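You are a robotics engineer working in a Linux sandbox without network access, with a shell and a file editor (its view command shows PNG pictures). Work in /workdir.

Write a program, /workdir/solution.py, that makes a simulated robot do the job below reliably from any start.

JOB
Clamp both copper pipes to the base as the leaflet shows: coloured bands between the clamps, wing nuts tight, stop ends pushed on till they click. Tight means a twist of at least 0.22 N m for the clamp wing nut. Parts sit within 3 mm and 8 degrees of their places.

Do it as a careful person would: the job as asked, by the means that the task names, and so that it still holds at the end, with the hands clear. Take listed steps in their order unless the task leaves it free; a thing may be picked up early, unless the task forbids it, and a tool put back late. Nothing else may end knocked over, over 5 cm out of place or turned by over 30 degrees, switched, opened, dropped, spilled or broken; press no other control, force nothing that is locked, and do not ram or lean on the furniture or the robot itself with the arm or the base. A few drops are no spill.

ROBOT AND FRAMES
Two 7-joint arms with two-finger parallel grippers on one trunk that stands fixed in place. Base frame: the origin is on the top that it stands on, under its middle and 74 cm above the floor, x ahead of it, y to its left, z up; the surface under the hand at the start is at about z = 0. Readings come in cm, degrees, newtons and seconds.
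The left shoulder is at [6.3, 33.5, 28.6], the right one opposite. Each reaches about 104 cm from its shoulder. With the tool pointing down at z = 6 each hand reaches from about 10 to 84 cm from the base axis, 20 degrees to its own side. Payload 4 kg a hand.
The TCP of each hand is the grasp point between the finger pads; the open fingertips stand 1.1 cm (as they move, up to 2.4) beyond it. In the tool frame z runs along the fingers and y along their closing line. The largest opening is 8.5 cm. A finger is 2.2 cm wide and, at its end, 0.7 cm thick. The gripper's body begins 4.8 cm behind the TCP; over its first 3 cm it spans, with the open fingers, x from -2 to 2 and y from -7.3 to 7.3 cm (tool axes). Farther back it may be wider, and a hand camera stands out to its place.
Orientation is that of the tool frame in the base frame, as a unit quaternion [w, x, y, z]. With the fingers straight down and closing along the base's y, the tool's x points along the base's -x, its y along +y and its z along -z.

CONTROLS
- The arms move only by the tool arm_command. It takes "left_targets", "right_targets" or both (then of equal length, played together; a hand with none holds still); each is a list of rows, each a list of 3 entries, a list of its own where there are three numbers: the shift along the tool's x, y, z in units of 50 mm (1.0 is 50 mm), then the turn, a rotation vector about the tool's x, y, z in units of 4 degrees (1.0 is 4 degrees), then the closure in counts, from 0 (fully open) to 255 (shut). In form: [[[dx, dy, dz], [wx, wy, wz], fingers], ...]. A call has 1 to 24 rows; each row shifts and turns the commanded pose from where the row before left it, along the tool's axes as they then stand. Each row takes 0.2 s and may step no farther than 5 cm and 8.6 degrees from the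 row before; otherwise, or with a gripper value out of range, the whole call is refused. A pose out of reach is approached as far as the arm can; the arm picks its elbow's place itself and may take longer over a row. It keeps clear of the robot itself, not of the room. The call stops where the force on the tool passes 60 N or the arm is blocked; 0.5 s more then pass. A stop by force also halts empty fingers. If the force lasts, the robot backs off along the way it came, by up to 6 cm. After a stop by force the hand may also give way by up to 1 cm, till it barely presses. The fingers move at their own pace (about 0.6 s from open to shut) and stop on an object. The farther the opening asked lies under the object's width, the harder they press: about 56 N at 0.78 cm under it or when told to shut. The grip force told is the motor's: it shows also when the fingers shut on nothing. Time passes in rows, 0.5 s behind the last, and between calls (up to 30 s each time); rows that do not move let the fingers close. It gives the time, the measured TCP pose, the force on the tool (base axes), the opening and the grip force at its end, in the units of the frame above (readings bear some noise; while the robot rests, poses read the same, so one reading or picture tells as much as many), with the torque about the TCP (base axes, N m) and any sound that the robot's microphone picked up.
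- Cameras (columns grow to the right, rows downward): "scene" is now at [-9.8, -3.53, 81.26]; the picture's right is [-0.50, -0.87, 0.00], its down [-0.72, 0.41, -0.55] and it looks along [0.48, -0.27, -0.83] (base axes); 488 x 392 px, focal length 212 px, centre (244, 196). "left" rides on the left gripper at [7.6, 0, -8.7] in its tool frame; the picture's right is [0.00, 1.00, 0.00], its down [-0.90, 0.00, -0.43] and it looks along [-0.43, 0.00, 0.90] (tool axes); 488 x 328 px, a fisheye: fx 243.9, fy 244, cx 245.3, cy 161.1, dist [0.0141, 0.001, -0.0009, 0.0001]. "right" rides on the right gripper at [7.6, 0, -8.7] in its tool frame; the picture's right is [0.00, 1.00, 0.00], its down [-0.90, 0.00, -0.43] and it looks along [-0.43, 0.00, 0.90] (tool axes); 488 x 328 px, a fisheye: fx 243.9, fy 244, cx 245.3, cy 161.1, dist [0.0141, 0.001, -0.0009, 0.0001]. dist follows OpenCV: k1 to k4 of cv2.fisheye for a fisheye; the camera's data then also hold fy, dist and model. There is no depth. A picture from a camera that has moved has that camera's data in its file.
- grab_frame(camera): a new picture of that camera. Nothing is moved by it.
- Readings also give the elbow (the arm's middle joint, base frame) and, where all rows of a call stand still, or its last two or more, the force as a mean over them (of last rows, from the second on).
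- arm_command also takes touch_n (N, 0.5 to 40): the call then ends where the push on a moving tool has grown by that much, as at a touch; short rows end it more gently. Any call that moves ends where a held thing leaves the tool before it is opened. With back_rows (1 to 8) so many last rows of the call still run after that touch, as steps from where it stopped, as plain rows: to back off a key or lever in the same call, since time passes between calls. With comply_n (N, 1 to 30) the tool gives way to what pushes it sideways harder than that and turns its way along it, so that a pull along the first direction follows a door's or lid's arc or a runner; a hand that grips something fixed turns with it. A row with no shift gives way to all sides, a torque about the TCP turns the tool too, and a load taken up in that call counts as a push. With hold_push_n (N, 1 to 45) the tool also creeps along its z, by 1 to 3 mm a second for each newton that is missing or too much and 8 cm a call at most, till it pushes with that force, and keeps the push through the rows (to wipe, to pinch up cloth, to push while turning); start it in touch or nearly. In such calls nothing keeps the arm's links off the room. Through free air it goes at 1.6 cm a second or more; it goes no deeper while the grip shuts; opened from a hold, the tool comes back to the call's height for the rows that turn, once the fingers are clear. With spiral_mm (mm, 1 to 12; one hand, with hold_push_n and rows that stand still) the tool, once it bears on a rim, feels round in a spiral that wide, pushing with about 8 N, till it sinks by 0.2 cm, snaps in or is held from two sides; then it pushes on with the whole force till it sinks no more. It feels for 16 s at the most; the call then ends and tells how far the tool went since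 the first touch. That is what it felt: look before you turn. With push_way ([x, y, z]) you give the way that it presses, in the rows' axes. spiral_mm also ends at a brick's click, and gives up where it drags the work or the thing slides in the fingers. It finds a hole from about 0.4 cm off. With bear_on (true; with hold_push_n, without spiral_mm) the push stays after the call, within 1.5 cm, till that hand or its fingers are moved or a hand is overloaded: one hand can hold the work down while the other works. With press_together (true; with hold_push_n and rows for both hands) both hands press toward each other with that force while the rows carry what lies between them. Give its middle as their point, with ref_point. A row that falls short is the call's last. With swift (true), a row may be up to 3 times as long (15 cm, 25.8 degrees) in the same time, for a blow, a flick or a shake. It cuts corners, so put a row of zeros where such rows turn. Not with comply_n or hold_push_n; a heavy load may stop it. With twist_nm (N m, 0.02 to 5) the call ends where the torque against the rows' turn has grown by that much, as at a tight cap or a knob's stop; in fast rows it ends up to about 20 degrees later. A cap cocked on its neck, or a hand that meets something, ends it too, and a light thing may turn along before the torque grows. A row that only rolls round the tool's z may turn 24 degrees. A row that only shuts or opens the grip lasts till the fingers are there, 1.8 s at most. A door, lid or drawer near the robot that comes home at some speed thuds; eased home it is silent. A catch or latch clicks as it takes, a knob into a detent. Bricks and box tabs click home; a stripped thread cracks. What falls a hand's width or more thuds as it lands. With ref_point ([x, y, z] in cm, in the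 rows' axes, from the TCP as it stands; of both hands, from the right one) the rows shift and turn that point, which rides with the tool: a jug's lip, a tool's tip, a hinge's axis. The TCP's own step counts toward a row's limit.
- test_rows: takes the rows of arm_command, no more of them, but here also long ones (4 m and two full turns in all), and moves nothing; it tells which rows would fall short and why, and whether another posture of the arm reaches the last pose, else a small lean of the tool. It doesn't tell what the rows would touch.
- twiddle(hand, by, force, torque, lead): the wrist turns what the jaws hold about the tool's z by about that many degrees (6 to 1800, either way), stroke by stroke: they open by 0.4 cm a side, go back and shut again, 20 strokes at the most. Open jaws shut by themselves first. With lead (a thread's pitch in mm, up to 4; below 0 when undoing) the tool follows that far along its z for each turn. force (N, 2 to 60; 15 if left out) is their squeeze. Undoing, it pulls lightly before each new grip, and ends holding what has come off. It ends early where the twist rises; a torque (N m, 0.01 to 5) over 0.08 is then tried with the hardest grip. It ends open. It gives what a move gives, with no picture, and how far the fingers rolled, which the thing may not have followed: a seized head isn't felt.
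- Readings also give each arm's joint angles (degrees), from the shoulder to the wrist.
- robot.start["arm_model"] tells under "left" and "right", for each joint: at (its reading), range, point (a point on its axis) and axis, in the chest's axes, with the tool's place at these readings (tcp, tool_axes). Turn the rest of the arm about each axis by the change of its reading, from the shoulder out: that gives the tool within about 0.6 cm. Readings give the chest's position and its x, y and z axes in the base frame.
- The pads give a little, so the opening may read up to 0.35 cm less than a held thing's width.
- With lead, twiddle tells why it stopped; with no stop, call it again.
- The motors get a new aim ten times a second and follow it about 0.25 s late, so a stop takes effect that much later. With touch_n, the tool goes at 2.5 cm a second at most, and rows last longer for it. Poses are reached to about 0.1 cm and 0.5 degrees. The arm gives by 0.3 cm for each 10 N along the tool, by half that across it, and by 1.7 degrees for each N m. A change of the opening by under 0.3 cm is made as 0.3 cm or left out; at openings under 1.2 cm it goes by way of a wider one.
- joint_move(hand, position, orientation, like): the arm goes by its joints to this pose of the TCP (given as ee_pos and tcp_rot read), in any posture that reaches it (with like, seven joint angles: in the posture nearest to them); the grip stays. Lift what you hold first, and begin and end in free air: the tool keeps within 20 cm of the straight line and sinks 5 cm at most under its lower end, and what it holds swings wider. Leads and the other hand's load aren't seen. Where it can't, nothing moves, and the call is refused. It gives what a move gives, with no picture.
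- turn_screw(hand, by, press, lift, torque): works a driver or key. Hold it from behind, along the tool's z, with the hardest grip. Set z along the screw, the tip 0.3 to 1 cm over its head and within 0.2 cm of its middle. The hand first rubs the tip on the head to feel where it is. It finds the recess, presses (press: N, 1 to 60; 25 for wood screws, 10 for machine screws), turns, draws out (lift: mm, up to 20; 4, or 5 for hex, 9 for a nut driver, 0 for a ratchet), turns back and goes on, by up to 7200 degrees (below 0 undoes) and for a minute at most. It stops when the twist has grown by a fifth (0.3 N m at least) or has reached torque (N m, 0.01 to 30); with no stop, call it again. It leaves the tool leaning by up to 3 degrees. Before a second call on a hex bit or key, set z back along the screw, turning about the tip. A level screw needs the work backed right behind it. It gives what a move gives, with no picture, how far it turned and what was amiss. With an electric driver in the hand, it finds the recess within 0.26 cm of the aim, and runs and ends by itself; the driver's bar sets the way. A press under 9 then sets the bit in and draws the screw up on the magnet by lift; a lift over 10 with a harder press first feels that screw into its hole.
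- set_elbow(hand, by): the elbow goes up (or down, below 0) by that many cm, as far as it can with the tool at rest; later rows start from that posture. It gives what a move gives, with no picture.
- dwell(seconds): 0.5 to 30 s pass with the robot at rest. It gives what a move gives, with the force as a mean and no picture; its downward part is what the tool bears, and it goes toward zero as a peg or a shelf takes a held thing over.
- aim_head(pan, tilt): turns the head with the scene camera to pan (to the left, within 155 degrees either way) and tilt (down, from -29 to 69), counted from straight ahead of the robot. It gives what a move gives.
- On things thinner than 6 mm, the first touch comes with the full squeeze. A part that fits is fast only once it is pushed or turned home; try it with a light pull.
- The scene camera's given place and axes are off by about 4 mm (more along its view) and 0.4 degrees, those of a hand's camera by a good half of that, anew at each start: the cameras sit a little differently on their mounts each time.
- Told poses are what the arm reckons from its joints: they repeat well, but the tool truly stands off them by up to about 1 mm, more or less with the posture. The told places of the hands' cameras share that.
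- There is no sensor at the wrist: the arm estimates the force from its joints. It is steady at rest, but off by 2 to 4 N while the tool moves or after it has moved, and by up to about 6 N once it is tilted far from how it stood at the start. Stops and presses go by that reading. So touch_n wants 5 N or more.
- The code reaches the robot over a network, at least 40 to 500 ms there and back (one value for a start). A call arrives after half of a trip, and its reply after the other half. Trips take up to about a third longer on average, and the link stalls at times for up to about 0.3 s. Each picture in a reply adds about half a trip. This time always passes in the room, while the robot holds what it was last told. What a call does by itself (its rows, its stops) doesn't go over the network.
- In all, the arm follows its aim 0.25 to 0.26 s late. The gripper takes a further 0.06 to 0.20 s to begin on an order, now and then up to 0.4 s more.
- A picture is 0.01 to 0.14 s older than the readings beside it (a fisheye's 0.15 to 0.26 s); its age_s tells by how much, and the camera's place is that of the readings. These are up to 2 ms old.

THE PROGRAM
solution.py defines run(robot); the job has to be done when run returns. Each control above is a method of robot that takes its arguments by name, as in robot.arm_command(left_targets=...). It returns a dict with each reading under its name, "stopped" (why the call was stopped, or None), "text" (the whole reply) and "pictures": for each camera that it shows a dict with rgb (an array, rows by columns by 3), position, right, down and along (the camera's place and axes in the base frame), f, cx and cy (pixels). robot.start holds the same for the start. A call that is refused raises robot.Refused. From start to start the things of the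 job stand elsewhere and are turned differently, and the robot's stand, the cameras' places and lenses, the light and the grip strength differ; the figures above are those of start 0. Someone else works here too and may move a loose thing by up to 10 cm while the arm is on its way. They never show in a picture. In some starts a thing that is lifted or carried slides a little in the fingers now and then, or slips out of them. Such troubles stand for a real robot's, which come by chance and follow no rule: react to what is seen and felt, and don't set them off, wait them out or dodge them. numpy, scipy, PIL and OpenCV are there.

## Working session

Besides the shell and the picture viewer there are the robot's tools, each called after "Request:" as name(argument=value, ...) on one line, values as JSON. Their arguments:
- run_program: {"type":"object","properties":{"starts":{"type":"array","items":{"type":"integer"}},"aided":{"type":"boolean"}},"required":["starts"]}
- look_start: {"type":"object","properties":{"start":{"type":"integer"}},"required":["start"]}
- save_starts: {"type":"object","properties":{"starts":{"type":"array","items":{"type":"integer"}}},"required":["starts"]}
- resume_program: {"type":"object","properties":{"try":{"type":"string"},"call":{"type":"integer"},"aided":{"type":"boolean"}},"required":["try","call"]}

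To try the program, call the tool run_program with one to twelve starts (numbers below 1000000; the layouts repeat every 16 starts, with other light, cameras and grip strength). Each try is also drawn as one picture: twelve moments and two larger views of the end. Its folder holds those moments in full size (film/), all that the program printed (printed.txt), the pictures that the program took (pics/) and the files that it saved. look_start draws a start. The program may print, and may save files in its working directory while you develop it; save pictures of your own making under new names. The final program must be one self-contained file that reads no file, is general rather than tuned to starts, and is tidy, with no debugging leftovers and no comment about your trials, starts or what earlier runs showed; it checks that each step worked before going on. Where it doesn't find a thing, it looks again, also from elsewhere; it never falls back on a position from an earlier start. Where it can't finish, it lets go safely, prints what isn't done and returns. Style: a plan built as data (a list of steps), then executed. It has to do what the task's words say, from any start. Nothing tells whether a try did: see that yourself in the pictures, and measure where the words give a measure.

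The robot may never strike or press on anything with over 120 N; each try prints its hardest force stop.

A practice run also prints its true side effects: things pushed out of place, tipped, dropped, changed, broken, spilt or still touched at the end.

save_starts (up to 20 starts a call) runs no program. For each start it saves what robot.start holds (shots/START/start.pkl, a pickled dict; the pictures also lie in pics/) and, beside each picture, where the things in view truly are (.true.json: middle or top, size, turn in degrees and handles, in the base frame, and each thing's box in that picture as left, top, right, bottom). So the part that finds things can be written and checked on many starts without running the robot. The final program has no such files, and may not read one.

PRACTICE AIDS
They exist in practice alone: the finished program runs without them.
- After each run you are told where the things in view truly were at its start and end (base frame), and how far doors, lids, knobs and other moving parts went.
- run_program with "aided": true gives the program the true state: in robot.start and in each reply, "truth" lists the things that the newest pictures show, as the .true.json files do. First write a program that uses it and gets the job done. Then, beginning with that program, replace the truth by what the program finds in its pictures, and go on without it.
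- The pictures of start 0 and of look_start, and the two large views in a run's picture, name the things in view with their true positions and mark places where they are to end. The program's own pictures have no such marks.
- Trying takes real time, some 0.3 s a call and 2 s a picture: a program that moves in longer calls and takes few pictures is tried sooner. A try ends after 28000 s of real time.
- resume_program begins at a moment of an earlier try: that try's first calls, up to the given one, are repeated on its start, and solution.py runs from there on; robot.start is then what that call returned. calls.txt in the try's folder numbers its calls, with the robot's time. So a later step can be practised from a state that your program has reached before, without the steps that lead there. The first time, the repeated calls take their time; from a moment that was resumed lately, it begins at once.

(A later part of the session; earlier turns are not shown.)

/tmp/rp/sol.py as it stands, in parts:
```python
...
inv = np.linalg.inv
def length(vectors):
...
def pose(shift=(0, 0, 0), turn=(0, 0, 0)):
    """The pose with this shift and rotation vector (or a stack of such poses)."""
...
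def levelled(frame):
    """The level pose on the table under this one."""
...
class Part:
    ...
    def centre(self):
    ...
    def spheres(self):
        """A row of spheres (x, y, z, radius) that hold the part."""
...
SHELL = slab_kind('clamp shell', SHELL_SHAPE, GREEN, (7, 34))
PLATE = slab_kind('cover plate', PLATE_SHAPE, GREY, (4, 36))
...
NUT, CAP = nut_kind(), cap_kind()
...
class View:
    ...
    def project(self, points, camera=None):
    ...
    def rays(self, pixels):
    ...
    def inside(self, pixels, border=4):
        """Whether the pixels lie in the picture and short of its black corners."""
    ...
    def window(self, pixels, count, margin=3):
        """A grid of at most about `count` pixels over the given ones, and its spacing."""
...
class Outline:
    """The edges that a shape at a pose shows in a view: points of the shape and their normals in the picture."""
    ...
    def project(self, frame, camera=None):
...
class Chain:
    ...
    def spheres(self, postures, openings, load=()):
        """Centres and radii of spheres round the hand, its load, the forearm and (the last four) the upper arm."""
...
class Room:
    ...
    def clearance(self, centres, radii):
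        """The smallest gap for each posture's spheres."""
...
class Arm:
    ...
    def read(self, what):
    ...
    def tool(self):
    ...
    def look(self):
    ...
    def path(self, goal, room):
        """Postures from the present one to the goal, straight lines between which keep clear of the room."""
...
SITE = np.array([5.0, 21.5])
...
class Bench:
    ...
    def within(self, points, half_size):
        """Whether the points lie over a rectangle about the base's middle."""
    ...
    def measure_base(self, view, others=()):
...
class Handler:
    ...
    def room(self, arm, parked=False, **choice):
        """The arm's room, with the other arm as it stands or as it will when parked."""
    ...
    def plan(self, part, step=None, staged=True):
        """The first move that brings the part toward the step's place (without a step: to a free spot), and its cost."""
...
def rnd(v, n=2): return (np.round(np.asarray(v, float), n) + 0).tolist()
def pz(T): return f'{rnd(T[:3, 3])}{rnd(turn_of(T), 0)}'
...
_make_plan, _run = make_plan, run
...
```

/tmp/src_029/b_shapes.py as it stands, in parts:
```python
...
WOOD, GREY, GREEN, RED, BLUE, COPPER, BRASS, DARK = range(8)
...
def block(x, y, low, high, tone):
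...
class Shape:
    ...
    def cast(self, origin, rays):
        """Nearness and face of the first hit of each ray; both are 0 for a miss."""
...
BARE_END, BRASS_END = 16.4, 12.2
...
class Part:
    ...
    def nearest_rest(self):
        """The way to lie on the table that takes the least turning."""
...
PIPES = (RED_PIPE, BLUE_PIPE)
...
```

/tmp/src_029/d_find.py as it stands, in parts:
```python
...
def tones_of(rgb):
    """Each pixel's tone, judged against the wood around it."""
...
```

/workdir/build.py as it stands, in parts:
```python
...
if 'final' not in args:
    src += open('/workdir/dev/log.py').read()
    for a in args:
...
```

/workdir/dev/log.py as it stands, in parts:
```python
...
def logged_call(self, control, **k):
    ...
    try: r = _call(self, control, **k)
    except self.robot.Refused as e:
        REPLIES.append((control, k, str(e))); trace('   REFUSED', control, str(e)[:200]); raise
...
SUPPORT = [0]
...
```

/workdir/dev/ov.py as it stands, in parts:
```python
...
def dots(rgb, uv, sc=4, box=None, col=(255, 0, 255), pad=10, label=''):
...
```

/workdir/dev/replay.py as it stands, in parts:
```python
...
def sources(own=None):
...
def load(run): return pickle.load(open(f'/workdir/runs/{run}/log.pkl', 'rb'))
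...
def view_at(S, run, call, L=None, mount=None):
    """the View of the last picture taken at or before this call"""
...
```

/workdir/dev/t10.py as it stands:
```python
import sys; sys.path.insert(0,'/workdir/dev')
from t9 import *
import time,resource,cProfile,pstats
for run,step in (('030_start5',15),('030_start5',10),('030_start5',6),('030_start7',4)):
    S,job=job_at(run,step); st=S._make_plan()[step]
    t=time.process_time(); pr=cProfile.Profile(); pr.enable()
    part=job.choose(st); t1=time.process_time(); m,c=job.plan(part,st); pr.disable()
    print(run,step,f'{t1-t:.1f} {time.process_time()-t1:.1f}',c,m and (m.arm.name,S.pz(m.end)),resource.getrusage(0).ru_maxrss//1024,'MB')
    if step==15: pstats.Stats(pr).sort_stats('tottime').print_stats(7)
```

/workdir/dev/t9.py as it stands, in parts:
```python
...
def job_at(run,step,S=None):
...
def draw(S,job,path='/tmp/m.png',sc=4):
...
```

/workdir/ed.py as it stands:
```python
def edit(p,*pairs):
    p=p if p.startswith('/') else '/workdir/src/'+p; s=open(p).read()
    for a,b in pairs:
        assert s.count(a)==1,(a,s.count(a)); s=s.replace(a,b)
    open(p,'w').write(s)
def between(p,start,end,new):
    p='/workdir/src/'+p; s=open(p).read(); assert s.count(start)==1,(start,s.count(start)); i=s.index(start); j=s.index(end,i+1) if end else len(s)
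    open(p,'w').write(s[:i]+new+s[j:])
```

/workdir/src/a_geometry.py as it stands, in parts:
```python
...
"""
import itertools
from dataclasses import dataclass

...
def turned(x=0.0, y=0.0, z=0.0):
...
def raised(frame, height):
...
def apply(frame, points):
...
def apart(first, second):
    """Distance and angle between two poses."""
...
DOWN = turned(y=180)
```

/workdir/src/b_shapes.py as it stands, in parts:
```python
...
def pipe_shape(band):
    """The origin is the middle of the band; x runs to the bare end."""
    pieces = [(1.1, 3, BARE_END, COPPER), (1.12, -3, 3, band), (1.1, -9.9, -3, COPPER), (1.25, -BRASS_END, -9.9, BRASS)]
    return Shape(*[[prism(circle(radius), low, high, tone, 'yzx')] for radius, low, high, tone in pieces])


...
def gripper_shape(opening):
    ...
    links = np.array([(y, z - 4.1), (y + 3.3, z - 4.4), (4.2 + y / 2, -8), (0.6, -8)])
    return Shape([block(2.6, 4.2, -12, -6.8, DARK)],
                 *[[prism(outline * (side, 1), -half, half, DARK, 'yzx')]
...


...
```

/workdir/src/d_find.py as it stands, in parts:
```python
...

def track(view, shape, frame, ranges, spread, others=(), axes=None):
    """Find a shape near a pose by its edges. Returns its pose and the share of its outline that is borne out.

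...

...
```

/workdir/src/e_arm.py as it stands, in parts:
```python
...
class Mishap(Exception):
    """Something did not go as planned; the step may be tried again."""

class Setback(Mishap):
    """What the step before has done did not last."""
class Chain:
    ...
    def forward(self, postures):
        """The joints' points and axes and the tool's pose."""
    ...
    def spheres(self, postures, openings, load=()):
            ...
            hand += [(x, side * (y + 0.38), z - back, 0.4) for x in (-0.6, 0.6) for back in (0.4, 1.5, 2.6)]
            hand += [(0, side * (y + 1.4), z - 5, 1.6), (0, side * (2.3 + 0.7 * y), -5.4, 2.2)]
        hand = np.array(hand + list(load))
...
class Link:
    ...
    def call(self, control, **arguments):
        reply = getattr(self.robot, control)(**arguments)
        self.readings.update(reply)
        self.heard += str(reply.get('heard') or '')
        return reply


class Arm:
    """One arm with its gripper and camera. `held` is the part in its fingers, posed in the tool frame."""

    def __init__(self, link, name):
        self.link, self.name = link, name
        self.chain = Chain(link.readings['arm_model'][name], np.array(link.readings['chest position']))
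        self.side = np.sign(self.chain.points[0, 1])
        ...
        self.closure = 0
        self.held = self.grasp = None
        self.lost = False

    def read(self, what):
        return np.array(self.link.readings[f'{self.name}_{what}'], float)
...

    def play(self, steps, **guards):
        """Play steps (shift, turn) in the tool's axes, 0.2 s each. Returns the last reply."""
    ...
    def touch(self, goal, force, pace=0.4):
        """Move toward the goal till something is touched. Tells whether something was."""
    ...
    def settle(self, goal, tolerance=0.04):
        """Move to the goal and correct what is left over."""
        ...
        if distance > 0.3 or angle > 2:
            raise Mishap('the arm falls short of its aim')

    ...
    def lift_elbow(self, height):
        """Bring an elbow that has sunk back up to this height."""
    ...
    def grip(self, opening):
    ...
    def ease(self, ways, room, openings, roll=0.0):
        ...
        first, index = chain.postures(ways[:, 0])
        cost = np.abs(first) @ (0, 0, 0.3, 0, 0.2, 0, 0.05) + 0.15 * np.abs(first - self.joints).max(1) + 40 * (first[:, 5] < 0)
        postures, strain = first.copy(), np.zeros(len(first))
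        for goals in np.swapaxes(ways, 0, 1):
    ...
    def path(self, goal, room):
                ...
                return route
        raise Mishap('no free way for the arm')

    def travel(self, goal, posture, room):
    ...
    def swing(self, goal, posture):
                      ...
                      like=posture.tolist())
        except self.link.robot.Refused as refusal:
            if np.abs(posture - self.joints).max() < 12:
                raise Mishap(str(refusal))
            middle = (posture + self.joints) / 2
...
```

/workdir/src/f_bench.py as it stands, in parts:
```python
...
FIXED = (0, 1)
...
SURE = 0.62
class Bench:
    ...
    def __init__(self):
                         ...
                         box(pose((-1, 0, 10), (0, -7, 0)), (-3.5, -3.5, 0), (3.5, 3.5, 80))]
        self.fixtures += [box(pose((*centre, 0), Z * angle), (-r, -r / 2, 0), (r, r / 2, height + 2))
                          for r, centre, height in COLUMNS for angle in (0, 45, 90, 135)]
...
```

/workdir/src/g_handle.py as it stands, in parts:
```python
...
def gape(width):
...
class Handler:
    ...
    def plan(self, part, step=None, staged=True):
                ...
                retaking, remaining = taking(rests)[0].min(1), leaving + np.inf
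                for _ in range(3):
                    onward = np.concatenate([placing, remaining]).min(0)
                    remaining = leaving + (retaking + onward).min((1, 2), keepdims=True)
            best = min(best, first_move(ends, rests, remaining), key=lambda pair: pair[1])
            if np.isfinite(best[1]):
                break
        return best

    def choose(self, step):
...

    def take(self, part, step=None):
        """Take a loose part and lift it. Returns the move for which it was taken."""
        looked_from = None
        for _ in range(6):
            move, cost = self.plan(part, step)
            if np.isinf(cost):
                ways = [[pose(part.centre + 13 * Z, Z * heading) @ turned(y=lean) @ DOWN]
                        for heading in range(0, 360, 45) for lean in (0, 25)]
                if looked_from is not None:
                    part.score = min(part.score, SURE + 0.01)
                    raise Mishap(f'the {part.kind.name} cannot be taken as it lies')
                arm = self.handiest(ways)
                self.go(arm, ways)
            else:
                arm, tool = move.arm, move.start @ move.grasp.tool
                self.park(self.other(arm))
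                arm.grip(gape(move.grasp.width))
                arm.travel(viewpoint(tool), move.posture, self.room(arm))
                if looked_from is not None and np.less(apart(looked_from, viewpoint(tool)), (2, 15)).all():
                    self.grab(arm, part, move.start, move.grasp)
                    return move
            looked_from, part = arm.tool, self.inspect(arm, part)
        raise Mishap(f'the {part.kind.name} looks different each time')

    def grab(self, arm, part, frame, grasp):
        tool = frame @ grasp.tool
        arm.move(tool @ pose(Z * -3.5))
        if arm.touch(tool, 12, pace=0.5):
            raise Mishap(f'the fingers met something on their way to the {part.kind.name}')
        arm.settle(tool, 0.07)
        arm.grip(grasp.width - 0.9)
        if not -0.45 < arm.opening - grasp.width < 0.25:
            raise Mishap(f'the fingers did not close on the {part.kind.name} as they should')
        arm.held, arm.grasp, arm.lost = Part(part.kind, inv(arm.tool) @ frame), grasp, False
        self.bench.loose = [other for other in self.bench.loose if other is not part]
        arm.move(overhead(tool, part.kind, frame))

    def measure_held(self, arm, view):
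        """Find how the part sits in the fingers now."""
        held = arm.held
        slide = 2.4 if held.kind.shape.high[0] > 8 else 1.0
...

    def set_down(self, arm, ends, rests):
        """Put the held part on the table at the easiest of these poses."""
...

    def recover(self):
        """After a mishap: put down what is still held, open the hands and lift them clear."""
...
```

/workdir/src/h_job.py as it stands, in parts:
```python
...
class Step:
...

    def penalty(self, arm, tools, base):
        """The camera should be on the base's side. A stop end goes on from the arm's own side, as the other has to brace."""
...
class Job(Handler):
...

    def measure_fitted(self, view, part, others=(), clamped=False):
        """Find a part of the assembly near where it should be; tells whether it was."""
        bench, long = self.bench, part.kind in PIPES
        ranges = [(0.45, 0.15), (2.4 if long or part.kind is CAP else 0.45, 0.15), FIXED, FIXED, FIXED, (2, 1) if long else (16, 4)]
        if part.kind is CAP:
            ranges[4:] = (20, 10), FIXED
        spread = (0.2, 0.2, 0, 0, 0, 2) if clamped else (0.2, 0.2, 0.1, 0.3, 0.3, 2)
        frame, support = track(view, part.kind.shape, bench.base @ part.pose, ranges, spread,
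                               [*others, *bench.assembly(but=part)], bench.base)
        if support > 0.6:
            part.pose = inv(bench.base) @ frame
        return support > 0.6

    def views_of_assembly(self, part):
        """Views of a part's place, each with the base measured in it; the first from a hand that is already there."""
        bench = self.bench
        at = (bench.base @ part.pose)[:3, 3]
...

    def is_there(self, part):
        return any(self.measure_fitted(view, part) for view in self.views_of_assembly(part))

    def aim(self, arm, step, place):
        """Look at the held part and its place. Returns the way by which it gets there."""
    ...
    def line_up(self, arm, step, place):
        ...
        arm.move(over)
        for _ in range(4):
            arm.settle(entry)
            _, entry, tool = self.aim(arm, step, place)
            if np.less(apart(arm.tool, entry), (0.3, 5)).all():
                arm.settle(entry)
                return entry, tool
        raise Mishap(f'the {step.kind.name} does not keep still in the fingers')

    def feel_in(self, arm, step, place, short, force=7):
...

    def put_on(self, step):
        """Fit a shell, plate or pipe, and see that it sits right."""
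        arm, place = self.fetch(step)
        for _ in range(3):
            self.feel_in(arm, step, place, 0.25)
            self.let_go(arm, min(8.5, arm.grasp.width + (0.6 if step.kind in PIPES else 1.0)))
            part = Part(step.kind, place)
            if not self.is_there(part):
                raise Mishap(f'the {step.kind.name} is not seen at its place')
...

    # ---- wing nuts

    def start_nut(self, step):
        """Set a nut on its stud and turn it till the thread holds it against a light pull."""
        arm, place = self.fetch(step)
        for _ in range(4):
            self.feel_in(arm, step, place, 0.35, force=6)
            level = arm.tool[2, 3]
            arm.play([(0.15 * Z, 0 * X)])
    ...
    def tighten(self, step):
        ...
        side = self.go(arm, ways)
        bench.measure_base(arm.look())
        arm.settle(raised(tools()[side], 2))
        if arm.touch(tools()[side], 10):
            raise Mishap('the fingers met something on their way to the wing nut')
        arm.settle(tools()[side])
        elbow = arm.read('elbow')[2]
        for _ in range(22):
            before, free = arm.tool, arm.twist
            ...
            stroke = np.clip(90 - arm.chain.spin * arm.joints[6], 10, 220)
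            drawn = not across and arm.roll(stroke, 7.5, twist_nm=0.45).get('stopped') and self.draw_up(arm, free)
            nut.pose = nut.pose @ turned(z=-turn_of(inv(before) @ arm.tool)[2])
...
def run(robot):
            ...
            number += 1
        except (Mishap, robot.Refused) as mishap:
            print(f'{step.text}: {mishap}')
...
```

View /tmp/m.png

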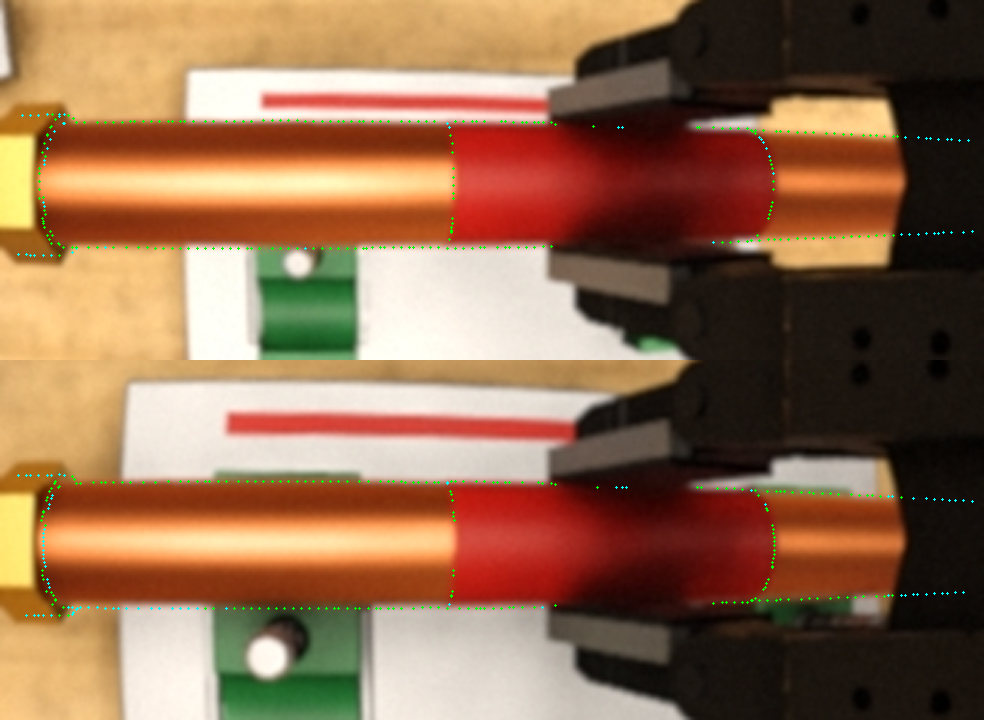

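```bash
cd /workdir; cat > dev/t12.py <<'E'
import sys; sys.path.insert(0,'/workdir/dev')
from t9 import *
S=sources()
for run,call,px in (('031_start104',146,(250,301)),('029_start0',533,(248,321))):
    v=view_at(S,run,call); C=S.inv(v.tool)@v.camera; r=v.rays(np.array([px],float))[0]@v.tool[:3,:3]
    print(S.rnd(C[:3,3]),[S.rnd(C[:3,3]+r*(x-C[0,3])/r[0]) for x in (3,2.6,2,1)])
L=load('031_start104')
for j in range(174,183):
    c,k,r=L['replies'][j]; print(j+1,c,r.get('right_ee_pos'),r.get('right_opening'), str(r.get('stopped'))[:40], r.get('heard'))
E
python3 dev/t12.py; python3 tr.py 031_start104 175 200 | cut -c1-100;  python3 pic.py 3 1 031_start104:195 :200 :205
```

```text
[7.89, -0.16, -9.38] [[3.0, -0.05, -6.37], [2.6, -0.05, -6.12], [2.0, -0.03, -5.75], [1.0, -0.01, -5.14]]
[7.57, -0.22, -8.44] [[3.0, -0.19, -6.11], [2.6, -0.19, -5.91], [2.0, -0.18, -5.61], [1.0, -0.18, -5.1]]
175 grab_frame None None None None
176 arm_command [31.43, -17.16, 6.45] 2.16 None None
177 arm_command [31.47, -17.13, 14.0] 2.16 None None
178 arm_command [31.47, -17.14, 4.57] 2.16 None None
179 arm_command [31.43, -17.13, 4.39] 2.16 stopped in row 2 (right hand): the force None
180 arm_command [31.53, -17.17, 4.38] 3.6 None None
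181 arm_command [31.5, -17.13, 12.44] 3.6 None None
182 joint_move [38.98, -30.69, 17.56] 3.6 None None
183 joint_move [38.09, -47.57, 23.5] 3.6 None None
175 held [-.06 -.02 -.24][1.3 -.3 .5] s0.78 at [31.37 -17.9 4.91]
175 base [0 .01 -.05][-.1 -.3 0] s0.96 at [33.1 -17.98 -.03]
175 RECOVER the red pipe does not keep still in the fingers ['run' 'action' 'put_on' 'feel_in' 'line
181 STEP 4 lay the red pipe in the shells cpu 43
```

View /workdir/runs/031_start104/film.png

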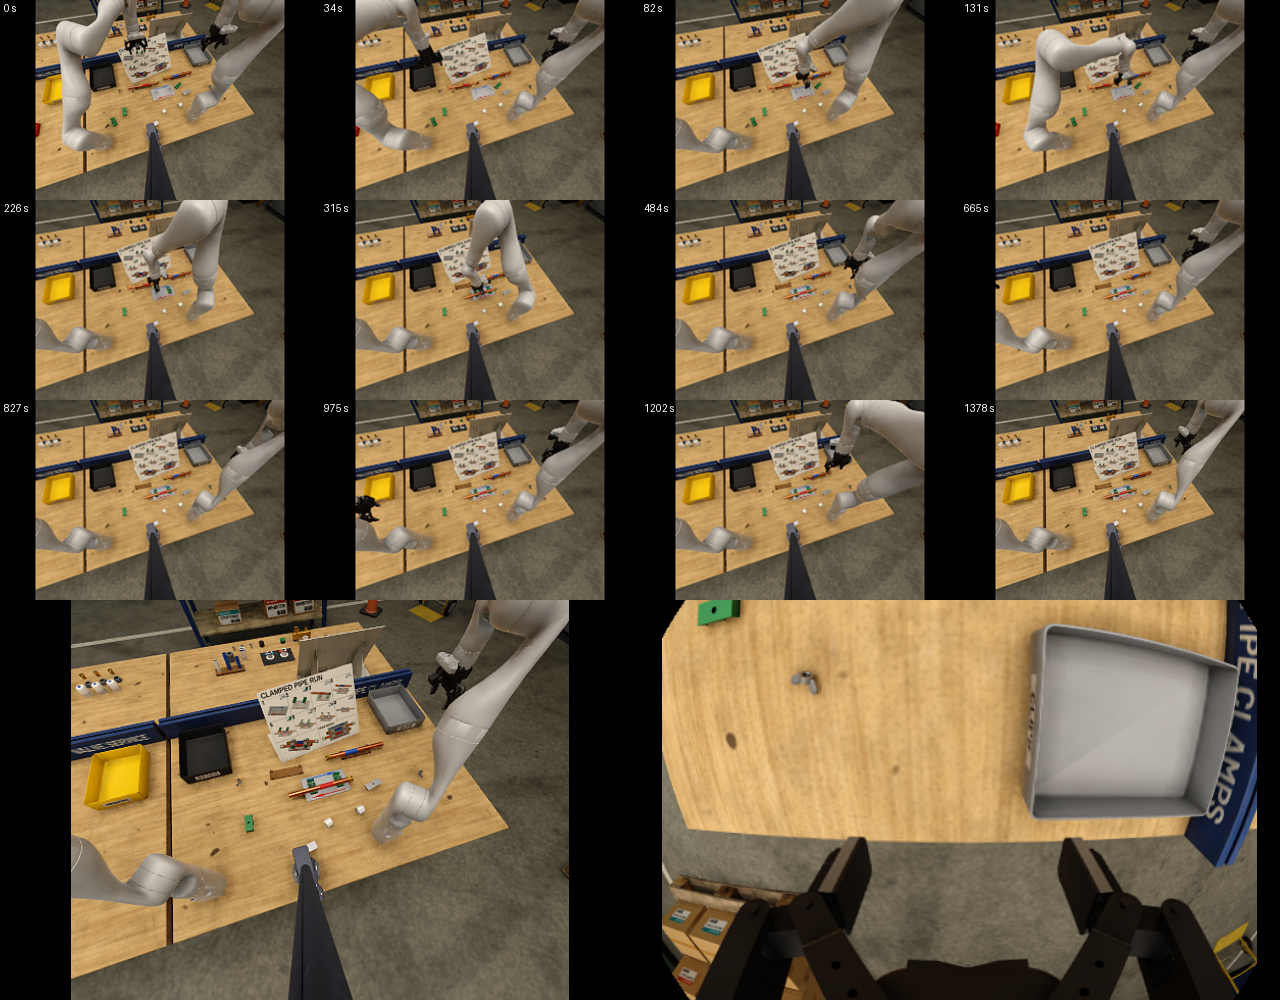

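```bash
cd /workdir; cat > dev/t13.py <<'E'
import sys; sys.path.insert(0,'/workdir/dev')
from t9 import *
S,job=job_at('031_start108',2); b=job.bench; st=S._make_plan()[2]
part=min(b.loose,key=lambda p:S.length(p.centre-(8,22,1))); 
for x in (8.2,1.5):
    part.pose[0,3]=x
    m,c=job.plan(part,st); arm=m.arm; room=job.room(arm)
    print(x,c,arm.name,m.rest is None,m.grasp.width,S.pz(m.start@m.grasp.tool),S.rnd(m.posture,0),room.clearance(*arm.chain.spheres(m.posture,[8.1])))
    job.link.readings['right_joint angles']=[66,53,-1,73,-30,67,-56]
    for a in job.arms: print(a.name,S.rnd(a.joints,0),job.room(a).clearance(*a.chain.spheres(a.joints,[8.1])))
draw(S,job)
E
python3 dev/t13.py
```

```text
8.2 157.53202314150235 right True 6.7 [8.92, 22.59, 2.15][-173.0, 7.0, 46.0] [66.0, 53.0, 0.0, 74.0, -31.0, 67.0, -55.0] [-10.62854915]
left [60.0, 27.0, 7.0, 114.0, -5.0, 39.0, -140.0] [-10.7708444]
right [66.0, 53.0, -1.0, 73.0, -30.0, 67.0, -56.0] [-10.7708444]
1.5 152.1537860848396 right True 6.7 [0.78, 22.71, 2.15][173.0, -7.0, 46.0] [134.0, 63.0, 51.0, 66.0, -15.0, 73.0, -100.0] [3.08471512]
left [60.0, 27.0, 7.0, 114.0, -5.0, 39.0, -140.0] [-10.7708444]
right [66.0, 53.0, -1.0, 73.0, -30.0, 67.0, -56.0] [-10.7708444]
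```

View /tmp/m.png

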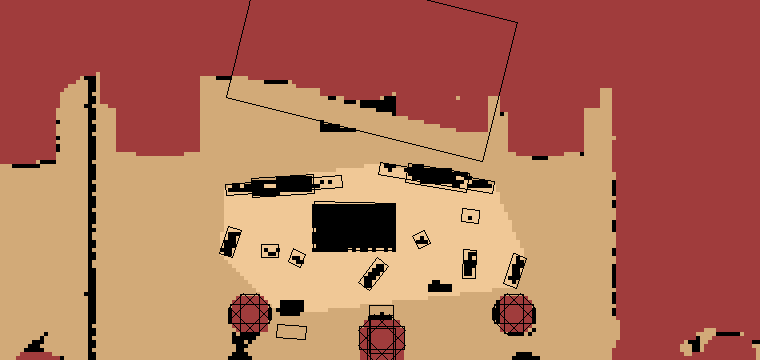

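```bash
cd /workdir; python3 - <<'E'
from ed import *
edit('b_shapes.py',
("(1.1, -9.9, -3, COPPER), (1.25, -BRASS_END, -9.9, BRASS)]","(1.1, -9.9, -3, COPPER),\n              (1.38, -10.8, -9.9, BRASS), (1.25, -BRASS_END, -10.8, BRASS)]"),
("block(2.6, 4.2, -12, -6.8, DARK)","block(2.6, 4.2, -12, -5.9, DARK)"))
edit('e_arm.py',
('''        self.lost = False
''','''        self.lost = False
        self.shunned = []
'''),
('''    """One arm with its gripper and camera. `held` is the part in its fingers, posed in the tool frame."""
''','''    """One arm with its gripper and camera.

    `held` is the part in its fingers, posed in the tool frame; `shunned` lists poses that it has failed to get to.
    """
'''),
('''    def play(self, steps, **guards):''','''    def fail(self, goal, reason):
        self.shunned.append(goal)
        raise Mishap(reason)

    def play(self, steps, **guards):'''),
("            raise Mishap('the arm falls short of its aim')","            self.fail(goal, 'the arm falls short of its aim')"),
('''        cost = np.abs(first) @ (0, 0, 0.3, 0, 0.2, 0, 0.05) + 0.15 * np.abs(first - self.joints).max(1) + 40 * (first[:, 5] < 0)
''','''        cost = (np.abs(first) @ (0, 0, 0.3, 0, 0.2, 0, 0.05) + 0.15 * np.abs(first - self.joints).max(1)
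                + 40 * (first[:, 5] < 0) + 20 * np.maximum(0, -self.side * first[:, 0] - 95))
        for goal in self.shunned:
            distance, angle = apart(ways.reshape(-1, 4, 4), goal)
            cost += 400 * ((distance < 3) & (angle < 10)).reshape(len(ways), -1).any(1)[index]
'''),
("        raise Mishap('no free way for the arm')","        self.fail(self.chain.forward(goal)[2][0], 'no free way for the arm')"),
("                raise Mishap(str(refusal))","                self.fail(goal, str(refusal))"),
("(0, side * (2.3 + 0.7 * y), -5.4, 2.2)]","(0, side * (2.3 + 0.7 * y), -5.4, 2.4)]"))
edit('f_bench.py',
("(-r, -r / 2, 0), (r, r / 2, height + 2))","(-r - 1, -r / 2, 0), (r + 1, r / 2, height + 2))"))
between('g_handle.py',"    def take(self, part, step=None):","    def set_down(",'''    def take(self, part, step=None):
        """Take a loose part and lift it. Returns the move for which it was taken."""
        for attempt in range(5):
            move, cost = self.plan(part, step)
            if np.isinf(cost):
                if attempt:
                    part.score = min(part.score, SURE + 0.01)
                    raise Mishap(f'the {part.kind.name} cannot be taken as it lies')
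                ways = [[pose(part.centre + 13 * Z, Z * heading) @ turned(y=lean) @ DOWN]
                        for heading in range(0, 360, 45) for lean in (0, 25)]
                arm = self.handiest(ways)
                self.go(arm, ways)
                part = self.inspect(arm, part)
                continue
            arm = move.arm
            self.park(self.other(arm))
            arm.grip(gape(move.grasp.width))
            arm.travel(viewpoint(move.start @ move.grasp.tool), move.posture, self.room(arm))
            part = self.inspect(arm, part)
            for frame in part.pose @ np.array(part.kind.symmetries):
                if np.less(apart(frame, move.start), (0.8, 8)).all():
                    self.grab(arm, part, frame, move.grasp)
                    arm.origin = frame
                    return move
        raise Mishap(f'the {part.kind.name} looks different each time')

    def grab(self, arm, part, frame, grasp):
        tool = frame @ grasp.tool
        arm.move(tool @ pose(Z * -3.5))
        if arm.touch(tool, 12, pace=0.5):
            arm.fail(tool, f'the fingers met something on their way to the {part.kind.name}')
        arm.settle(tool, 0.07)
        arm.grip(grasp.width - 0.9)
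        if not -0.45 < arm.opening - grasp.width < 0.25:
            arm.fail(tool, f'the fingers did not close on the {part.kind.name} as they should')
        arm.held, arm.grasp, arm.lost = Part(part.kind, inv(arm.tool) @ frame), grasp, False
        self.bench.loose = [other for other in self.bench.loose if other is not part]
        arm.move(overhead(tool, part.kind, frame))

    def measure_held(self, arm, view):
        """Find how the part sits in the fingers now. It counts as having slid only if that fits clearly better."""
        shape, frame = arm.held.kind.shape, view.tool @ arm.held.pose
        sight = inv(view.tool)[:3, :3] @ (frame - view.camera)[:3, 3]
        sight_axes = view.tool @ turned(y=np.degrees(np.arctan2(sight[0], sight[2])))
        steady = track(view, shape, frame, [FIXED] * 6, (0.2, 0.1, 0, 0, 0, 1), axes=sight_axes)
        ranges = [(2.4 if arm.held.kind in PIPES else 1.0, 0.12), FIXED, (1.0, 0.12), FIXED, (20, 4), FIXED]
        slid = track(view, shape, frame, ranges, (0.2, 0.1, 0.2, 1, 3, 1), axes=view.tool)
        frame, support = slid if slid[1] > steady[1] + 0.07 else steady
        if support < 0.5:
            raise Mishap(f'the {arm.held.kind.name} is not seen in the fingers as it should be')
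        arm.held.pose = inv(view.tool) @ frame

''')
edit('e_arm.py',("self.held = self.grasp = None","self.held = self.grasp = self.origin = None"),
("`held` is the part in its fingers, posed in the tool frame; `shunned` lists poses that it has failed to get to.",
 "`held` is the part in its fingers, posed in the tool frame, and `origin` where it lay.\n    `shunned` lists poses at which the arm has failed."))
between('g_handle.py',"    def recover(self):",None,'''    def put_back(self, arm):
        """Put the held part back where it lay, or else on a free spot."""
        part = Part(arm.held.kind, arm.tool @ arm.held.pose)
        elsewhere = [pose(spot, Z * heading) @ part.nearest_rest()
                     for spot in self.bench.free_spots(part, arm.chain.points[1]) for heading in range(0, 360, 30)]
        for ends in ([arm.origin], elsewhere):
            if arm.held and ends:
                with contextlib.suppress(Mishap):
                    self.set_down(arm, ends, ends)
        if arm.held:
            arm.touch(raised(arm.tool, -arm.tool[2, 3]), 6)
            self.missing.append(Part(arm.held.kind, arm.tool @ arm.held.pose))
            self.let_go(arm, gape(arm.grasp.width))

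    def recover(self):
        """After a mishap: lift the hands clear and put down what they still hold."""
        for arm in self.arms:
            if arm.held and (arm.lost or arm.opening < arm.grasp.width - 0.6):
                self.missing.append(Part(arm.held.kind, arm.tool @ arm.held.pose))
                arm.held = None
            with contextlib.suppress(Mishap):
                if not arm.held and arm.tool[2, 3] < 12:
                    arm.grip(min(8.5, arm.opening + 1.2))
                arm.touch(raised(arm.tool, max(0.1, 14 - arm.tool[2, 3])), 25, pace=0.5)
                arm.lift_elbow(55)
        for arm in self.arms:
            if arm.held:
                with contextlib.suppress(Mishap):
                    self.put_back(arm)
''')
edit('a_geometry.py',("import itertools\n","import contextlib\nimport itertools\n"))
edit('e_arm.py',
('''        reply = getattr(self.robot, control)(**arguments)
''','''        try:
            reply = getattr(self.robot, control)(**arguments)
        except self.robot.Refused as refusal:
            raise Refusal(str(refusal))
'''),
('''class Setback(Mishap):''','''class Refusal(Mishap):
    """The robot would not do as told."""


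class Setback(Mishap):'''),
("except self.link.robot.Refused as refusal:\n            if np","except Refusal as refusal:\n            if np"))
edit('/workdir/dev/log.py',("except self.robot.Refused as e:","except Refusal as e:"))
edit('d_find.py',('''def track(view''','''def tone_match(view, shape, frame, others):
    """How well the picture's tones bear out a shape at a pose, where the other things don't hide it (0 to 1)."""
    pixels = view.window(view.project(apply(frame, shape.corners)), 3000)[0].reshape(-1, 2)
    _, faces, first = view.cast(view.rays(pixels), [(shape, frame), view.gripper, *others])
    own = (first == 0) & (faces > 0) & view.inside(pixels)
    seen = tones_of(view.rgb)[tuple(np.round(pixels[own, ::-1]).astype(int).T)]
    return ((seen == faces[own] % 8) | (seen == DARK)).sum() / max(own.sum(), 1)


def track(view'''))
edit('h_job.py',
("except (Mishap, robot.Refused) as mishap:","except Mishap as mishap:"),
('''        for _ in range(4):
            arm.settle(entry)
            _, entry, tool = self.aim(arm, step, place)
            if np.less(apart(arm.tool, entry), (0.3, 5)).all():
                arm.settle(entry)
                return entry, tool
        raise Mishap(f'the {step.kind.name} does not keep still in the fingers')
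''','''        for _ in range(3):
            arm.settle(entry)
            _, entry, tool = self.aim(arm, step, place)
            if np.less(apart(arm.tool, entry), (0.3, 4)).all():
                break
        arm.settle(entry)
        return entry, tool
'''))
E
cat > dev/t14.py <<'E'
# support and tone of parts that are / are not yet at their places
import sys; sys.path.insert(0,'/workdir/dev')
from t9 import *
S=sources(); plan=S._make_plan()
for run in sys.argv[1:]:
    L=load(run); out=[]
    for n in (1,2,4,5,6,7,8,9,11,13,16,18):
        if n+1 not in L['states']: continue
        _,job=job_at(run,n+1,S); b=job.bench; v=view_at(S,run,L['states'][n+1]['call'],L)
        def test(kind,place,others):
            p=S.Part(kind,place.copy()); ok=job.measure_fitted(v,p); 
            return f"{S.SUPPORT[0]:.2f}/{S.tone_match(v,kind.shape,b.base@p.pose,others):.2f}"
        part=b.fitted.pop(); res=test(part.kind,plan[n].places[0] if part.kind is not S.NUT else part.pose,b.assembly()); b.fitted.append(part)
        nxt={1:2,2:4,4:5,5:7,6:8,7:9,8:10,9:12,11:12,13:15,16:17}.get(n)
        out.append(f"{part.kind.name.split()[-1]} {res}"+(f" (no {plan[nxt].kind.name.split()[-1]} {test(plan[nxt].kind,plan[nxt].places[0],b.assembly())})" if nxt else ''))
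    print(run,'; '.join(out).replace('0.','.'))
E
python3 dev/t14.py 030_start5 031_start103 031_start106
```

```text
030_start5 shell .97/.99 (no shell .58/.00); shell .96/.96 (no pipe .28/.00); pipe 1.00/.93 (no pipe .39/.00); pipe .97/.91 (no shell .54/.21); shell .98/.98 (no plate .67/.66); shell .97/.99 (no plate .66/.10); plate .99/.99 (no nut .54/.84); plate 1.00/.99 (no nut .60/.57); nut .96/.99 (no nut .48/.79); nut .87/1.00 (no end .47/.00); end .88/.95 (no end .00/.00); end .96/.99
031_start103 shell .99/.96 (no shell .76/.00); shell .99/.98 (no pipe .31/.01); pipe .99/.78 (no pipe .42/.00); pipe .98/.87 (no shell .49/.27); shell .94/.98 (no plate .75/.87); shell .93/.98 (no plate .65/.11); plate .98/.98 (no nut .48/.81); plate .99/.99 (no nut .59/.61); nut .81/1.00 (no nut .52/.77); nut .78/.99 (no end .52/.00); end .96/.93 (no end .00/.00); end .97/.99
031_start106 shell .98/.94 (no shell .00/.00); shell .99/.99 (no pipe .28/.00); pipe .96/.77 (no pipe .29/.00); pipe .95/.71 (no shell .60/.19); shell .96/.96 (no plate .80/.14); shell .93/.98 (no plate .64/.11); plate .98/1.00 (no nut .44/.87)
```

```bash
cd /workdir; python3 - <<'E'
from ed import *
edit('d_find.py',("return ((seen == faces[own] % 8) | (seen == DARK)).sum() / max(own.sum(), 1)","return (seen == faces[own] % 8).sum() / max((seen != DARK).sum(), 50)"))
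between('h_job.py',"    def measure_fitted(","    def views_of_assembly",'''    def measure_fitted(self, view, part, others=(), clamped=False):
        """Find a part of the assembly near where it should be; tells whether it was. A `clamped` one keeps its height."""
        bench, shape = self.bench, part.kind.shape
        along = 2.4 if part.kind in (*PIPES, CAP) else 0.45
        roll = (20, 10) if part.kind is CAP else FIXED
        yaw = {NUT: (84, 12), SHELL: (16, 4), PLATE: (16, 4)}.get(part.kind, (2, 1))
        spread = (0.2, 0.2, 0, 0, 0, 2) if clamped else (0.2, 0.2, 0.1, 0.3, 0.3, 2)
        others = [*others, *bench.assembly(but=part)]
        frame, support = track(view, shape, bench.base @ part.pose, [(0.45, 0.15), (along, 0.15), FIXED, FIXED, roll, yaw],
                               spread, others, bench.base)
        found = support > 0.68 and tone_match(view, shape, frame, others) > 0.5
        if found:
            part.pose = inv(bench.base) @ frame
        return found

''')
between('h_job.py',"    def is_there(self, part):","    def aim(",'''    def is_there(self, part, looks=4):
        return any(self.measure_fitted(view, part) for view in itertools.islice(self.views_of_assembly(part), looks))

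    def landed(self, step):
        """The step's part, if a mishap has left it at or near its place."""
        part = Part(step.kind, step.places[0])
        if step.mishaps and self.is_there(part, 1):
            self.missing = [other for other in self.missing if not self.bench.within(other.centre[None], SITE).all()]
            return part
        return None

''')
between('h_job.py',"    def put_on(self, step):","    # ---- wing nuts",'''    def retake(self, step, part):
        """Take up a part again that sits badly at its place. Returns the arm and the place."""
        move, cost = self.plan(Part(part.kind, self.bench.base @ part.pose), step, staged=False)
        if np.isinf(cost):
            raise Mishap(f'the {part.kind.name} sits badly and cannot be taken')
        self.approach(move)
        self.grab(move.arm, part, move.start, move.grasp)
        return move.arm, inv(self.bench.base) @ move.end

    def put_on(self, step):
        """Fit a shell, plate or pipe, and see that it sits right."""
        part = self.landed(step)
        for attempt in itertools.count():
            if part and step.sits(part):
                self.bench.fitted.append(part)
                return
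            if attempt == 3:
                raise Mishap(f'the {step.kind.name} does not stay at its place')
            arm, place = self.retake(step, part) if part else self.fetch(step)
            self.feel_in(arm, step, place, 0.25)
            self.let_go(arm, min(8.5, arm.grasp.width + (0.6 if step.kind in PIPES else 1.0)))
            part = Part(step.kind, place)
            if not self.is_there(part):
                self.missing.append(Part(step.kind, self.bench.base @ place))
                raise Mishap(f'the {step.kind.name} is not seen at its place')

''')
edit('h_job.py',
('''    def penalty(self, arm, tools, base):''','''    def sits(self, part):
        """Whether a part, as measured, is at the step's place."""
        allowed = (0.3, 0.2 if self.kind in PIPES else 0.3, 0.45)
        angle = min(apart(part.pose @ symmetry, self.places[0])[1] for symmetry in self.kind.symmetries)
        return (np.abs(part.centre - self.places[0][:3, 3]) < allowed).all() and angle < 6

    def penalty(self, arm, tools, base):'''),
('''        """Set a nut on its stud and turn it till the thread holds it against a light pull."""
''','''        """Set a nut on its stud and turn it till the thread holds it against a light pull."""
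        if nut := self.landed(step):
            self.bench.fitted.append(nut)
            return
'''),
("arm.roll(stroke, 7.5, twist_nm=0.45)","arm.roll(stroke, 7.5, 0.1, twist_nm=0.45)"),
("drawn = not across and arm.roll(stroke, 7.5, 0.1, twist_nm=0.45).get('stopped') and self.draw_up(arm, free)",
 "stopped = not across and arm.roll(stroke, 7.5, 0.1, twist_nm=0.45).get('stopped')\n            drawn = stopped and self.draw_up(arm, free)"),
('''                bench.measure_base(arm.look())
                return
            arm.roll(-90 if across else -180, 12)
''','''                if not self.is_there(nut) or nut.centre[2] > NUT_HOME + 0.5:
                    raise Mishap('the wing nut is not seen down on its plate')
                return
            arm.roll(-90 if across else -180, 12, arm.tool[2, 3] - level)
'''),
("        elbow = arm.read('elbow')[2]\n","        level, elbow = tools()[side][2, 3], arm.read('elbow')[2]\n"),
('''        arm, place = self.fetch(step)
        self.link.heard = ''
        self.feel_in(arm, step, place, CAP_DEPTH - 0.3, force=8)
        self.shove(arm, self.pipe_of(step), 38)
        self.let_go(arm, 4.4)
''','''        if self.landed(step):
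            return
        arm, place = self.fetch(step)
        self.link.heard = ''
        self.feel_in(arm, step, place, CAP_DEPTH - 0.3, force=8)
        try:
            self.shove(arm, self.pipe_of(step), 38)
        finally:
            self.let_go(arm, 4.4)
'''))
edit('g_handle.py',
('''            arm = move.arm
            self.park(self.other(arm))
            arm.grip(gape(move.grasp.width))
            arm.travel(viewpoint(move.start @ move.grasp.tool), move.posture, self.room(arm))
            part = self.inspect(arm, part)
''','''            self.approach(move)
            part = self.inspect(move.arm, part)
'''),
('''                    self.grab(arm, part, frame, move.grasp)
                    arm.origin = frame
''','''                    self.grab(move.arm, part, frame, move.grasp, origin=frame)
'''),
('''    def take(self, part, step=None):''','''    def approach(self, move):
        arm = move.arm
        self.park(self.other(arm))
        arm.grip(gape(move.grasp.width))
        arm.travel(viewpoint(move.start @ move.grasp.tool), move.posture, self.room(arm))

    def take(self, part, step=None):'''),
("def grab(self, arm, part, frame, grasp):","def grab(self, arm, part, frame, grasp, origin=None):"),
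("arm.held, arm.grasp, arm.lost = Part(part.kind, inv(arm.tool) @ frame), grasp, False","arm.held, arm.grasp, arm.origin, arm.lost = Part(part.kind, inv(arm.tool) @ frame), grasp, origin, False"),
("for ends in ([arm.origin], elsewhere):","for ends in ([] if arm.origin is None else [arm.origin], elsewhere):"))
E
python3 dev/t14.py 031_start103; python3 build.py; python3 - <<'E'
import sys; sys.path.insert(0,'/workdir/dev')
from t9 import *
S=sources()
# held measurement on the jittery pictures
for run,calls,kind,H in (('031_start104',(146,154,161,168,175),S.RED_PIPE,S.pose((0,0,1.86),(0,165,0))),('029_start0',(533,541,546,550,555),S.CAP,S.pose((0,0,1.36))@S.DOWN)):
    _,job=job_at(run,4 if kind is not S.CAP else 15,S); arm=job.arms[0]; arm.held=S.Part(kind,H); S.OUT=sys.stdout
    for c in calls: job.measure_held(arm,view_at(S,run,c))
E
```

```text
031_start103 shell .99/.96 (no shell .76/.00); shell .99/.98 (no pipe .31/.00); pipe .99/.78 (no pipe .42/.00); pipe .98/.86 (no shell .49/.25); shell .94/.98 (no plate .75/.87); shell .93/.98 (no plate .65/.11); plate .98/.98 (no nut .37/.81); plate .99/.99 (no nut .59/.61); nut .98/.96 (no nut .60/.77); nut .83/.96 (no end .50/.00); end .96/.93 (no end .00/.00); end .97/.99
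1955 linesTraceback (most recent call last):
  File "<stdin>", line 7, in <module>
  File "/tmp/rp/sol.py", line 1884, in g
    r = f(*a, **k)
  File "/tmp/rp/sol.py", line 1439, in measure_held
    steady = track(view, shape, frame, [FIXED] * 6, (0.2, 0.1, 0, 0, 0, 1), axes=sight_axes)
  File "/tmp/rp/sol.py", line 1900, in track
    r = _track(*a, **k); SUPPORT[0] = round(r[1], 2); return r
  File "/tmp/rp/sol.py", line 663, in track
    blur = max(1.0, 0.5 * scale * max(step for far, step in ranges[:3] if far))
                                  ~~~^^^^^^^^^^^^^^^^^^^^^^^^^^^^^^^^^^^^^^^^^
ValueError: max() iterable argument is empty
```

```bash
cd /workdir; python3 - <<'E'
from ed import *
edit('d_find.py',("max(step for far, step in ranges[:3] if far))","max(step * (far > 0) for far, step in ranges[:3]))"))
E
python3 - <<'E'
import sys; sys.path.insert(0,'/workdir/dev')
from t9 import *
S=sources()
for run,calls,kind,H in (('031_start104',(146,154,161,168,175),S.RED_PIPE,S.pose((0,0,1.86),(0,165,0))),('029_start0',(533,541,546,550,555),S.CAP,S.pose((0,0,1.36))@S.DOWN)):
    _,job=job_at(run,4 if kind is not S.CAP else 15,S); arm=job.arms[0]; arm.held=S.Part(kind,H); S.OUT=sys.stdout
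    for c in calls: job.measure_held(arm,view_at(S,run,c))
run='031_start103'; L=load(run); _,job=job_at(run,7,S); v=view_at(S,run,L['states'][7]['call'],L)
p=S.Part(S.PLATE,S._make_plan()[8].places[0]); job.measure_fitted(v,p)
o=S.Outline(v,S.PLATE.shape,job.bench.base@p.pose,job.bench.assembly())
from ov import dots
t=S.tones_of(v.rgb); pal=np.array([(200,170,120),(128,128,128),(0,200,0),(255,0,0),(0,0,255),(200,100,50),(255,255,0),(0,0,0)],np.uint8)
uv=o.project(job.bench.base@p.pose)
cv2.imwrite('/tmp/m.png',np.hstack([dots(v.rgb.astype(np.uint8),uv,2,(240,160)),dots(pal[t],uv,2,(240,160))]))
E
```

```text
   0    0.0   measure_held [0.0, 0.0, 0.0][-0.1, 0.0, 0.1] s0.85 at [31.21, -18.09, 11.3]  
   0    0.0   measure_held [0.04, 0.01, 0.03][-0.1, 0.0, 0.1] s0.88 at [31.23, -18.02, 4.83]  
   0    0.0   measure_held [-0.06, -0.01, -0.04][0.0, 0.0, 0.0] s0.84 at [31.22, -17.97, 4.55]  
   0    0.0   measure_held [0.02, 0.0, 0.02][0.1, 0.0, -0.2] s0.83 at [31.27, -17.78, 4.18]  
   0    0.0   measure_held [-0.01, -0.01, -0.01][0.0, 0.0, 0.0] s0.84 at [31.35, -17.71, 4.68]  
   0    0.0   measure_held [0.02, -0.14, 0.02][-0.6, 0.0, 0.8] s0.91 at [31.42, 0.49, 11.55]  
   0    0.0   measure_held [-0.03, -0.02, -0.03][0.3, 0.0, -0.4] s0.79 at [31.61, 0.8, 1.95]  
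   0    0.0   measure_held [0.01, 0.0, 0.01][0.0, 0.0, 0.0] s0.77 at [31.67, 0.85, 2.24]  
   0    0.0   measure_held [0.0, 0.05, 0.0][0.0, 0.0, 0.0] s0.8 at [31.61, 0.83, 2.19]  
   0    0.0   measure_held [-0.04, -0.04, -0.03][0.1, 0.0, -0.1] s0.74 at [31.65, 0.87, 2.16]  
   0    0.0   measure_fitted True [0.09, 0.01, -0.36][0.2, -0.2, 0.0] s0.75  
```

View /tmp/m.png

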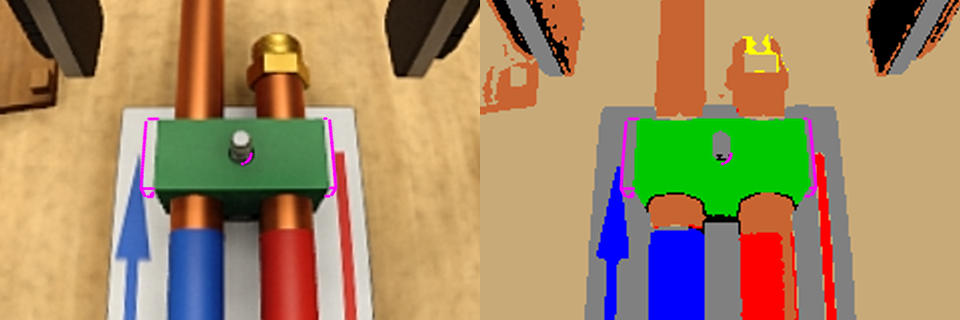

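```bash
cd /workdir; python3 - <<'E'
from ed import *
edit('h_job.py',
("        found = support > 0.68 and tone_match(view, shape, frame, others) > 0.5\n",
 "        sunk = max(0, (bench.base @ part.pose - frame)[2, 3])\n        found = support > 0.68 and tone_match(view, shape, raised(frame, sunk), others) > 0.5\n"),
('''            if part and step.sits(part):
''','''            if part and step.sits(part):
                part.pose = raised(levelled(part.pose), step.places[0][2, 3]) @ (DOWN if part.pose[2, 2] < 0 else np.eye(4))
'''))
E
python3 - <<'E'
import sys; sys.path.insert(0,'/workdir/dev')
from t9 import *
S=sources(); print(S.pz(S.levelled(S.turned(z=93)@S.DOWN)@S.DOWN), S.pz(S.turned(z=93)@S.DOWN))
E
```

```text
[0.0, 0.0, 0.0][124.0, 131.0, 0.0] [0.0, 0.0, 0.0][-131.0, 124.0, 0.0]
```

```bash
cd /workdir; python3 - <<'E'
from ed import *
edit('h_job.py',("part.pose = raised(levelled(part.pose), step.places[0][2, 3]) @ (DOWN if part.pose[2, 2] < 0 else np.eye(4))","part.pose[2, 3] = step.places[0][2, 3]"))
E
python3 build.py; python3 -m pyflakes solution.py 2>&1 | head; python3 dev/t10.py 2>&1 | grep '^030' | cut -c1-150; cat > sm.sh <<'E'
# sm.sh RUN : short summary of every start of a run
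for d in runs/$1_*; do r=$(basename $d); echo "== $r $(tail -1 $d/printed.txt | cut -c1-60)"; G="${2:-RECOVER|GIVE|shove|draw_up|REFUSED|thud|crack}" python3 tr.py $r | sed "s/\['run' 'action'/[/; s/'//g" | cut -c1-${3:-170}; done
E
```

```text
1957 lines
python3.13: No module named pyflakes
030_start5 15 0.5 5.5 411.1416136025391 ('right', '[17.0, 7.0, 1.55][0.0, 0.0, -45.0]') 195 MB
030_start5 10 0.5 3.0 409.9524924066857 ('right', '[20.0, -7.0, 0.27][-24.0, 10.0, 133.0]') 195 MB
030_start5 6 0.9 0.4 96.11260312905203 ('left', '[33.05, 15.93, 3.51][127.0, -127.0, 0.0]') 195 MB
030_start7 4 0.0 0.2 325.8502587931522 ('left', '[31.27, 21.69, 2.57][0.0, -1.0, 89.0]') 195 MB
```

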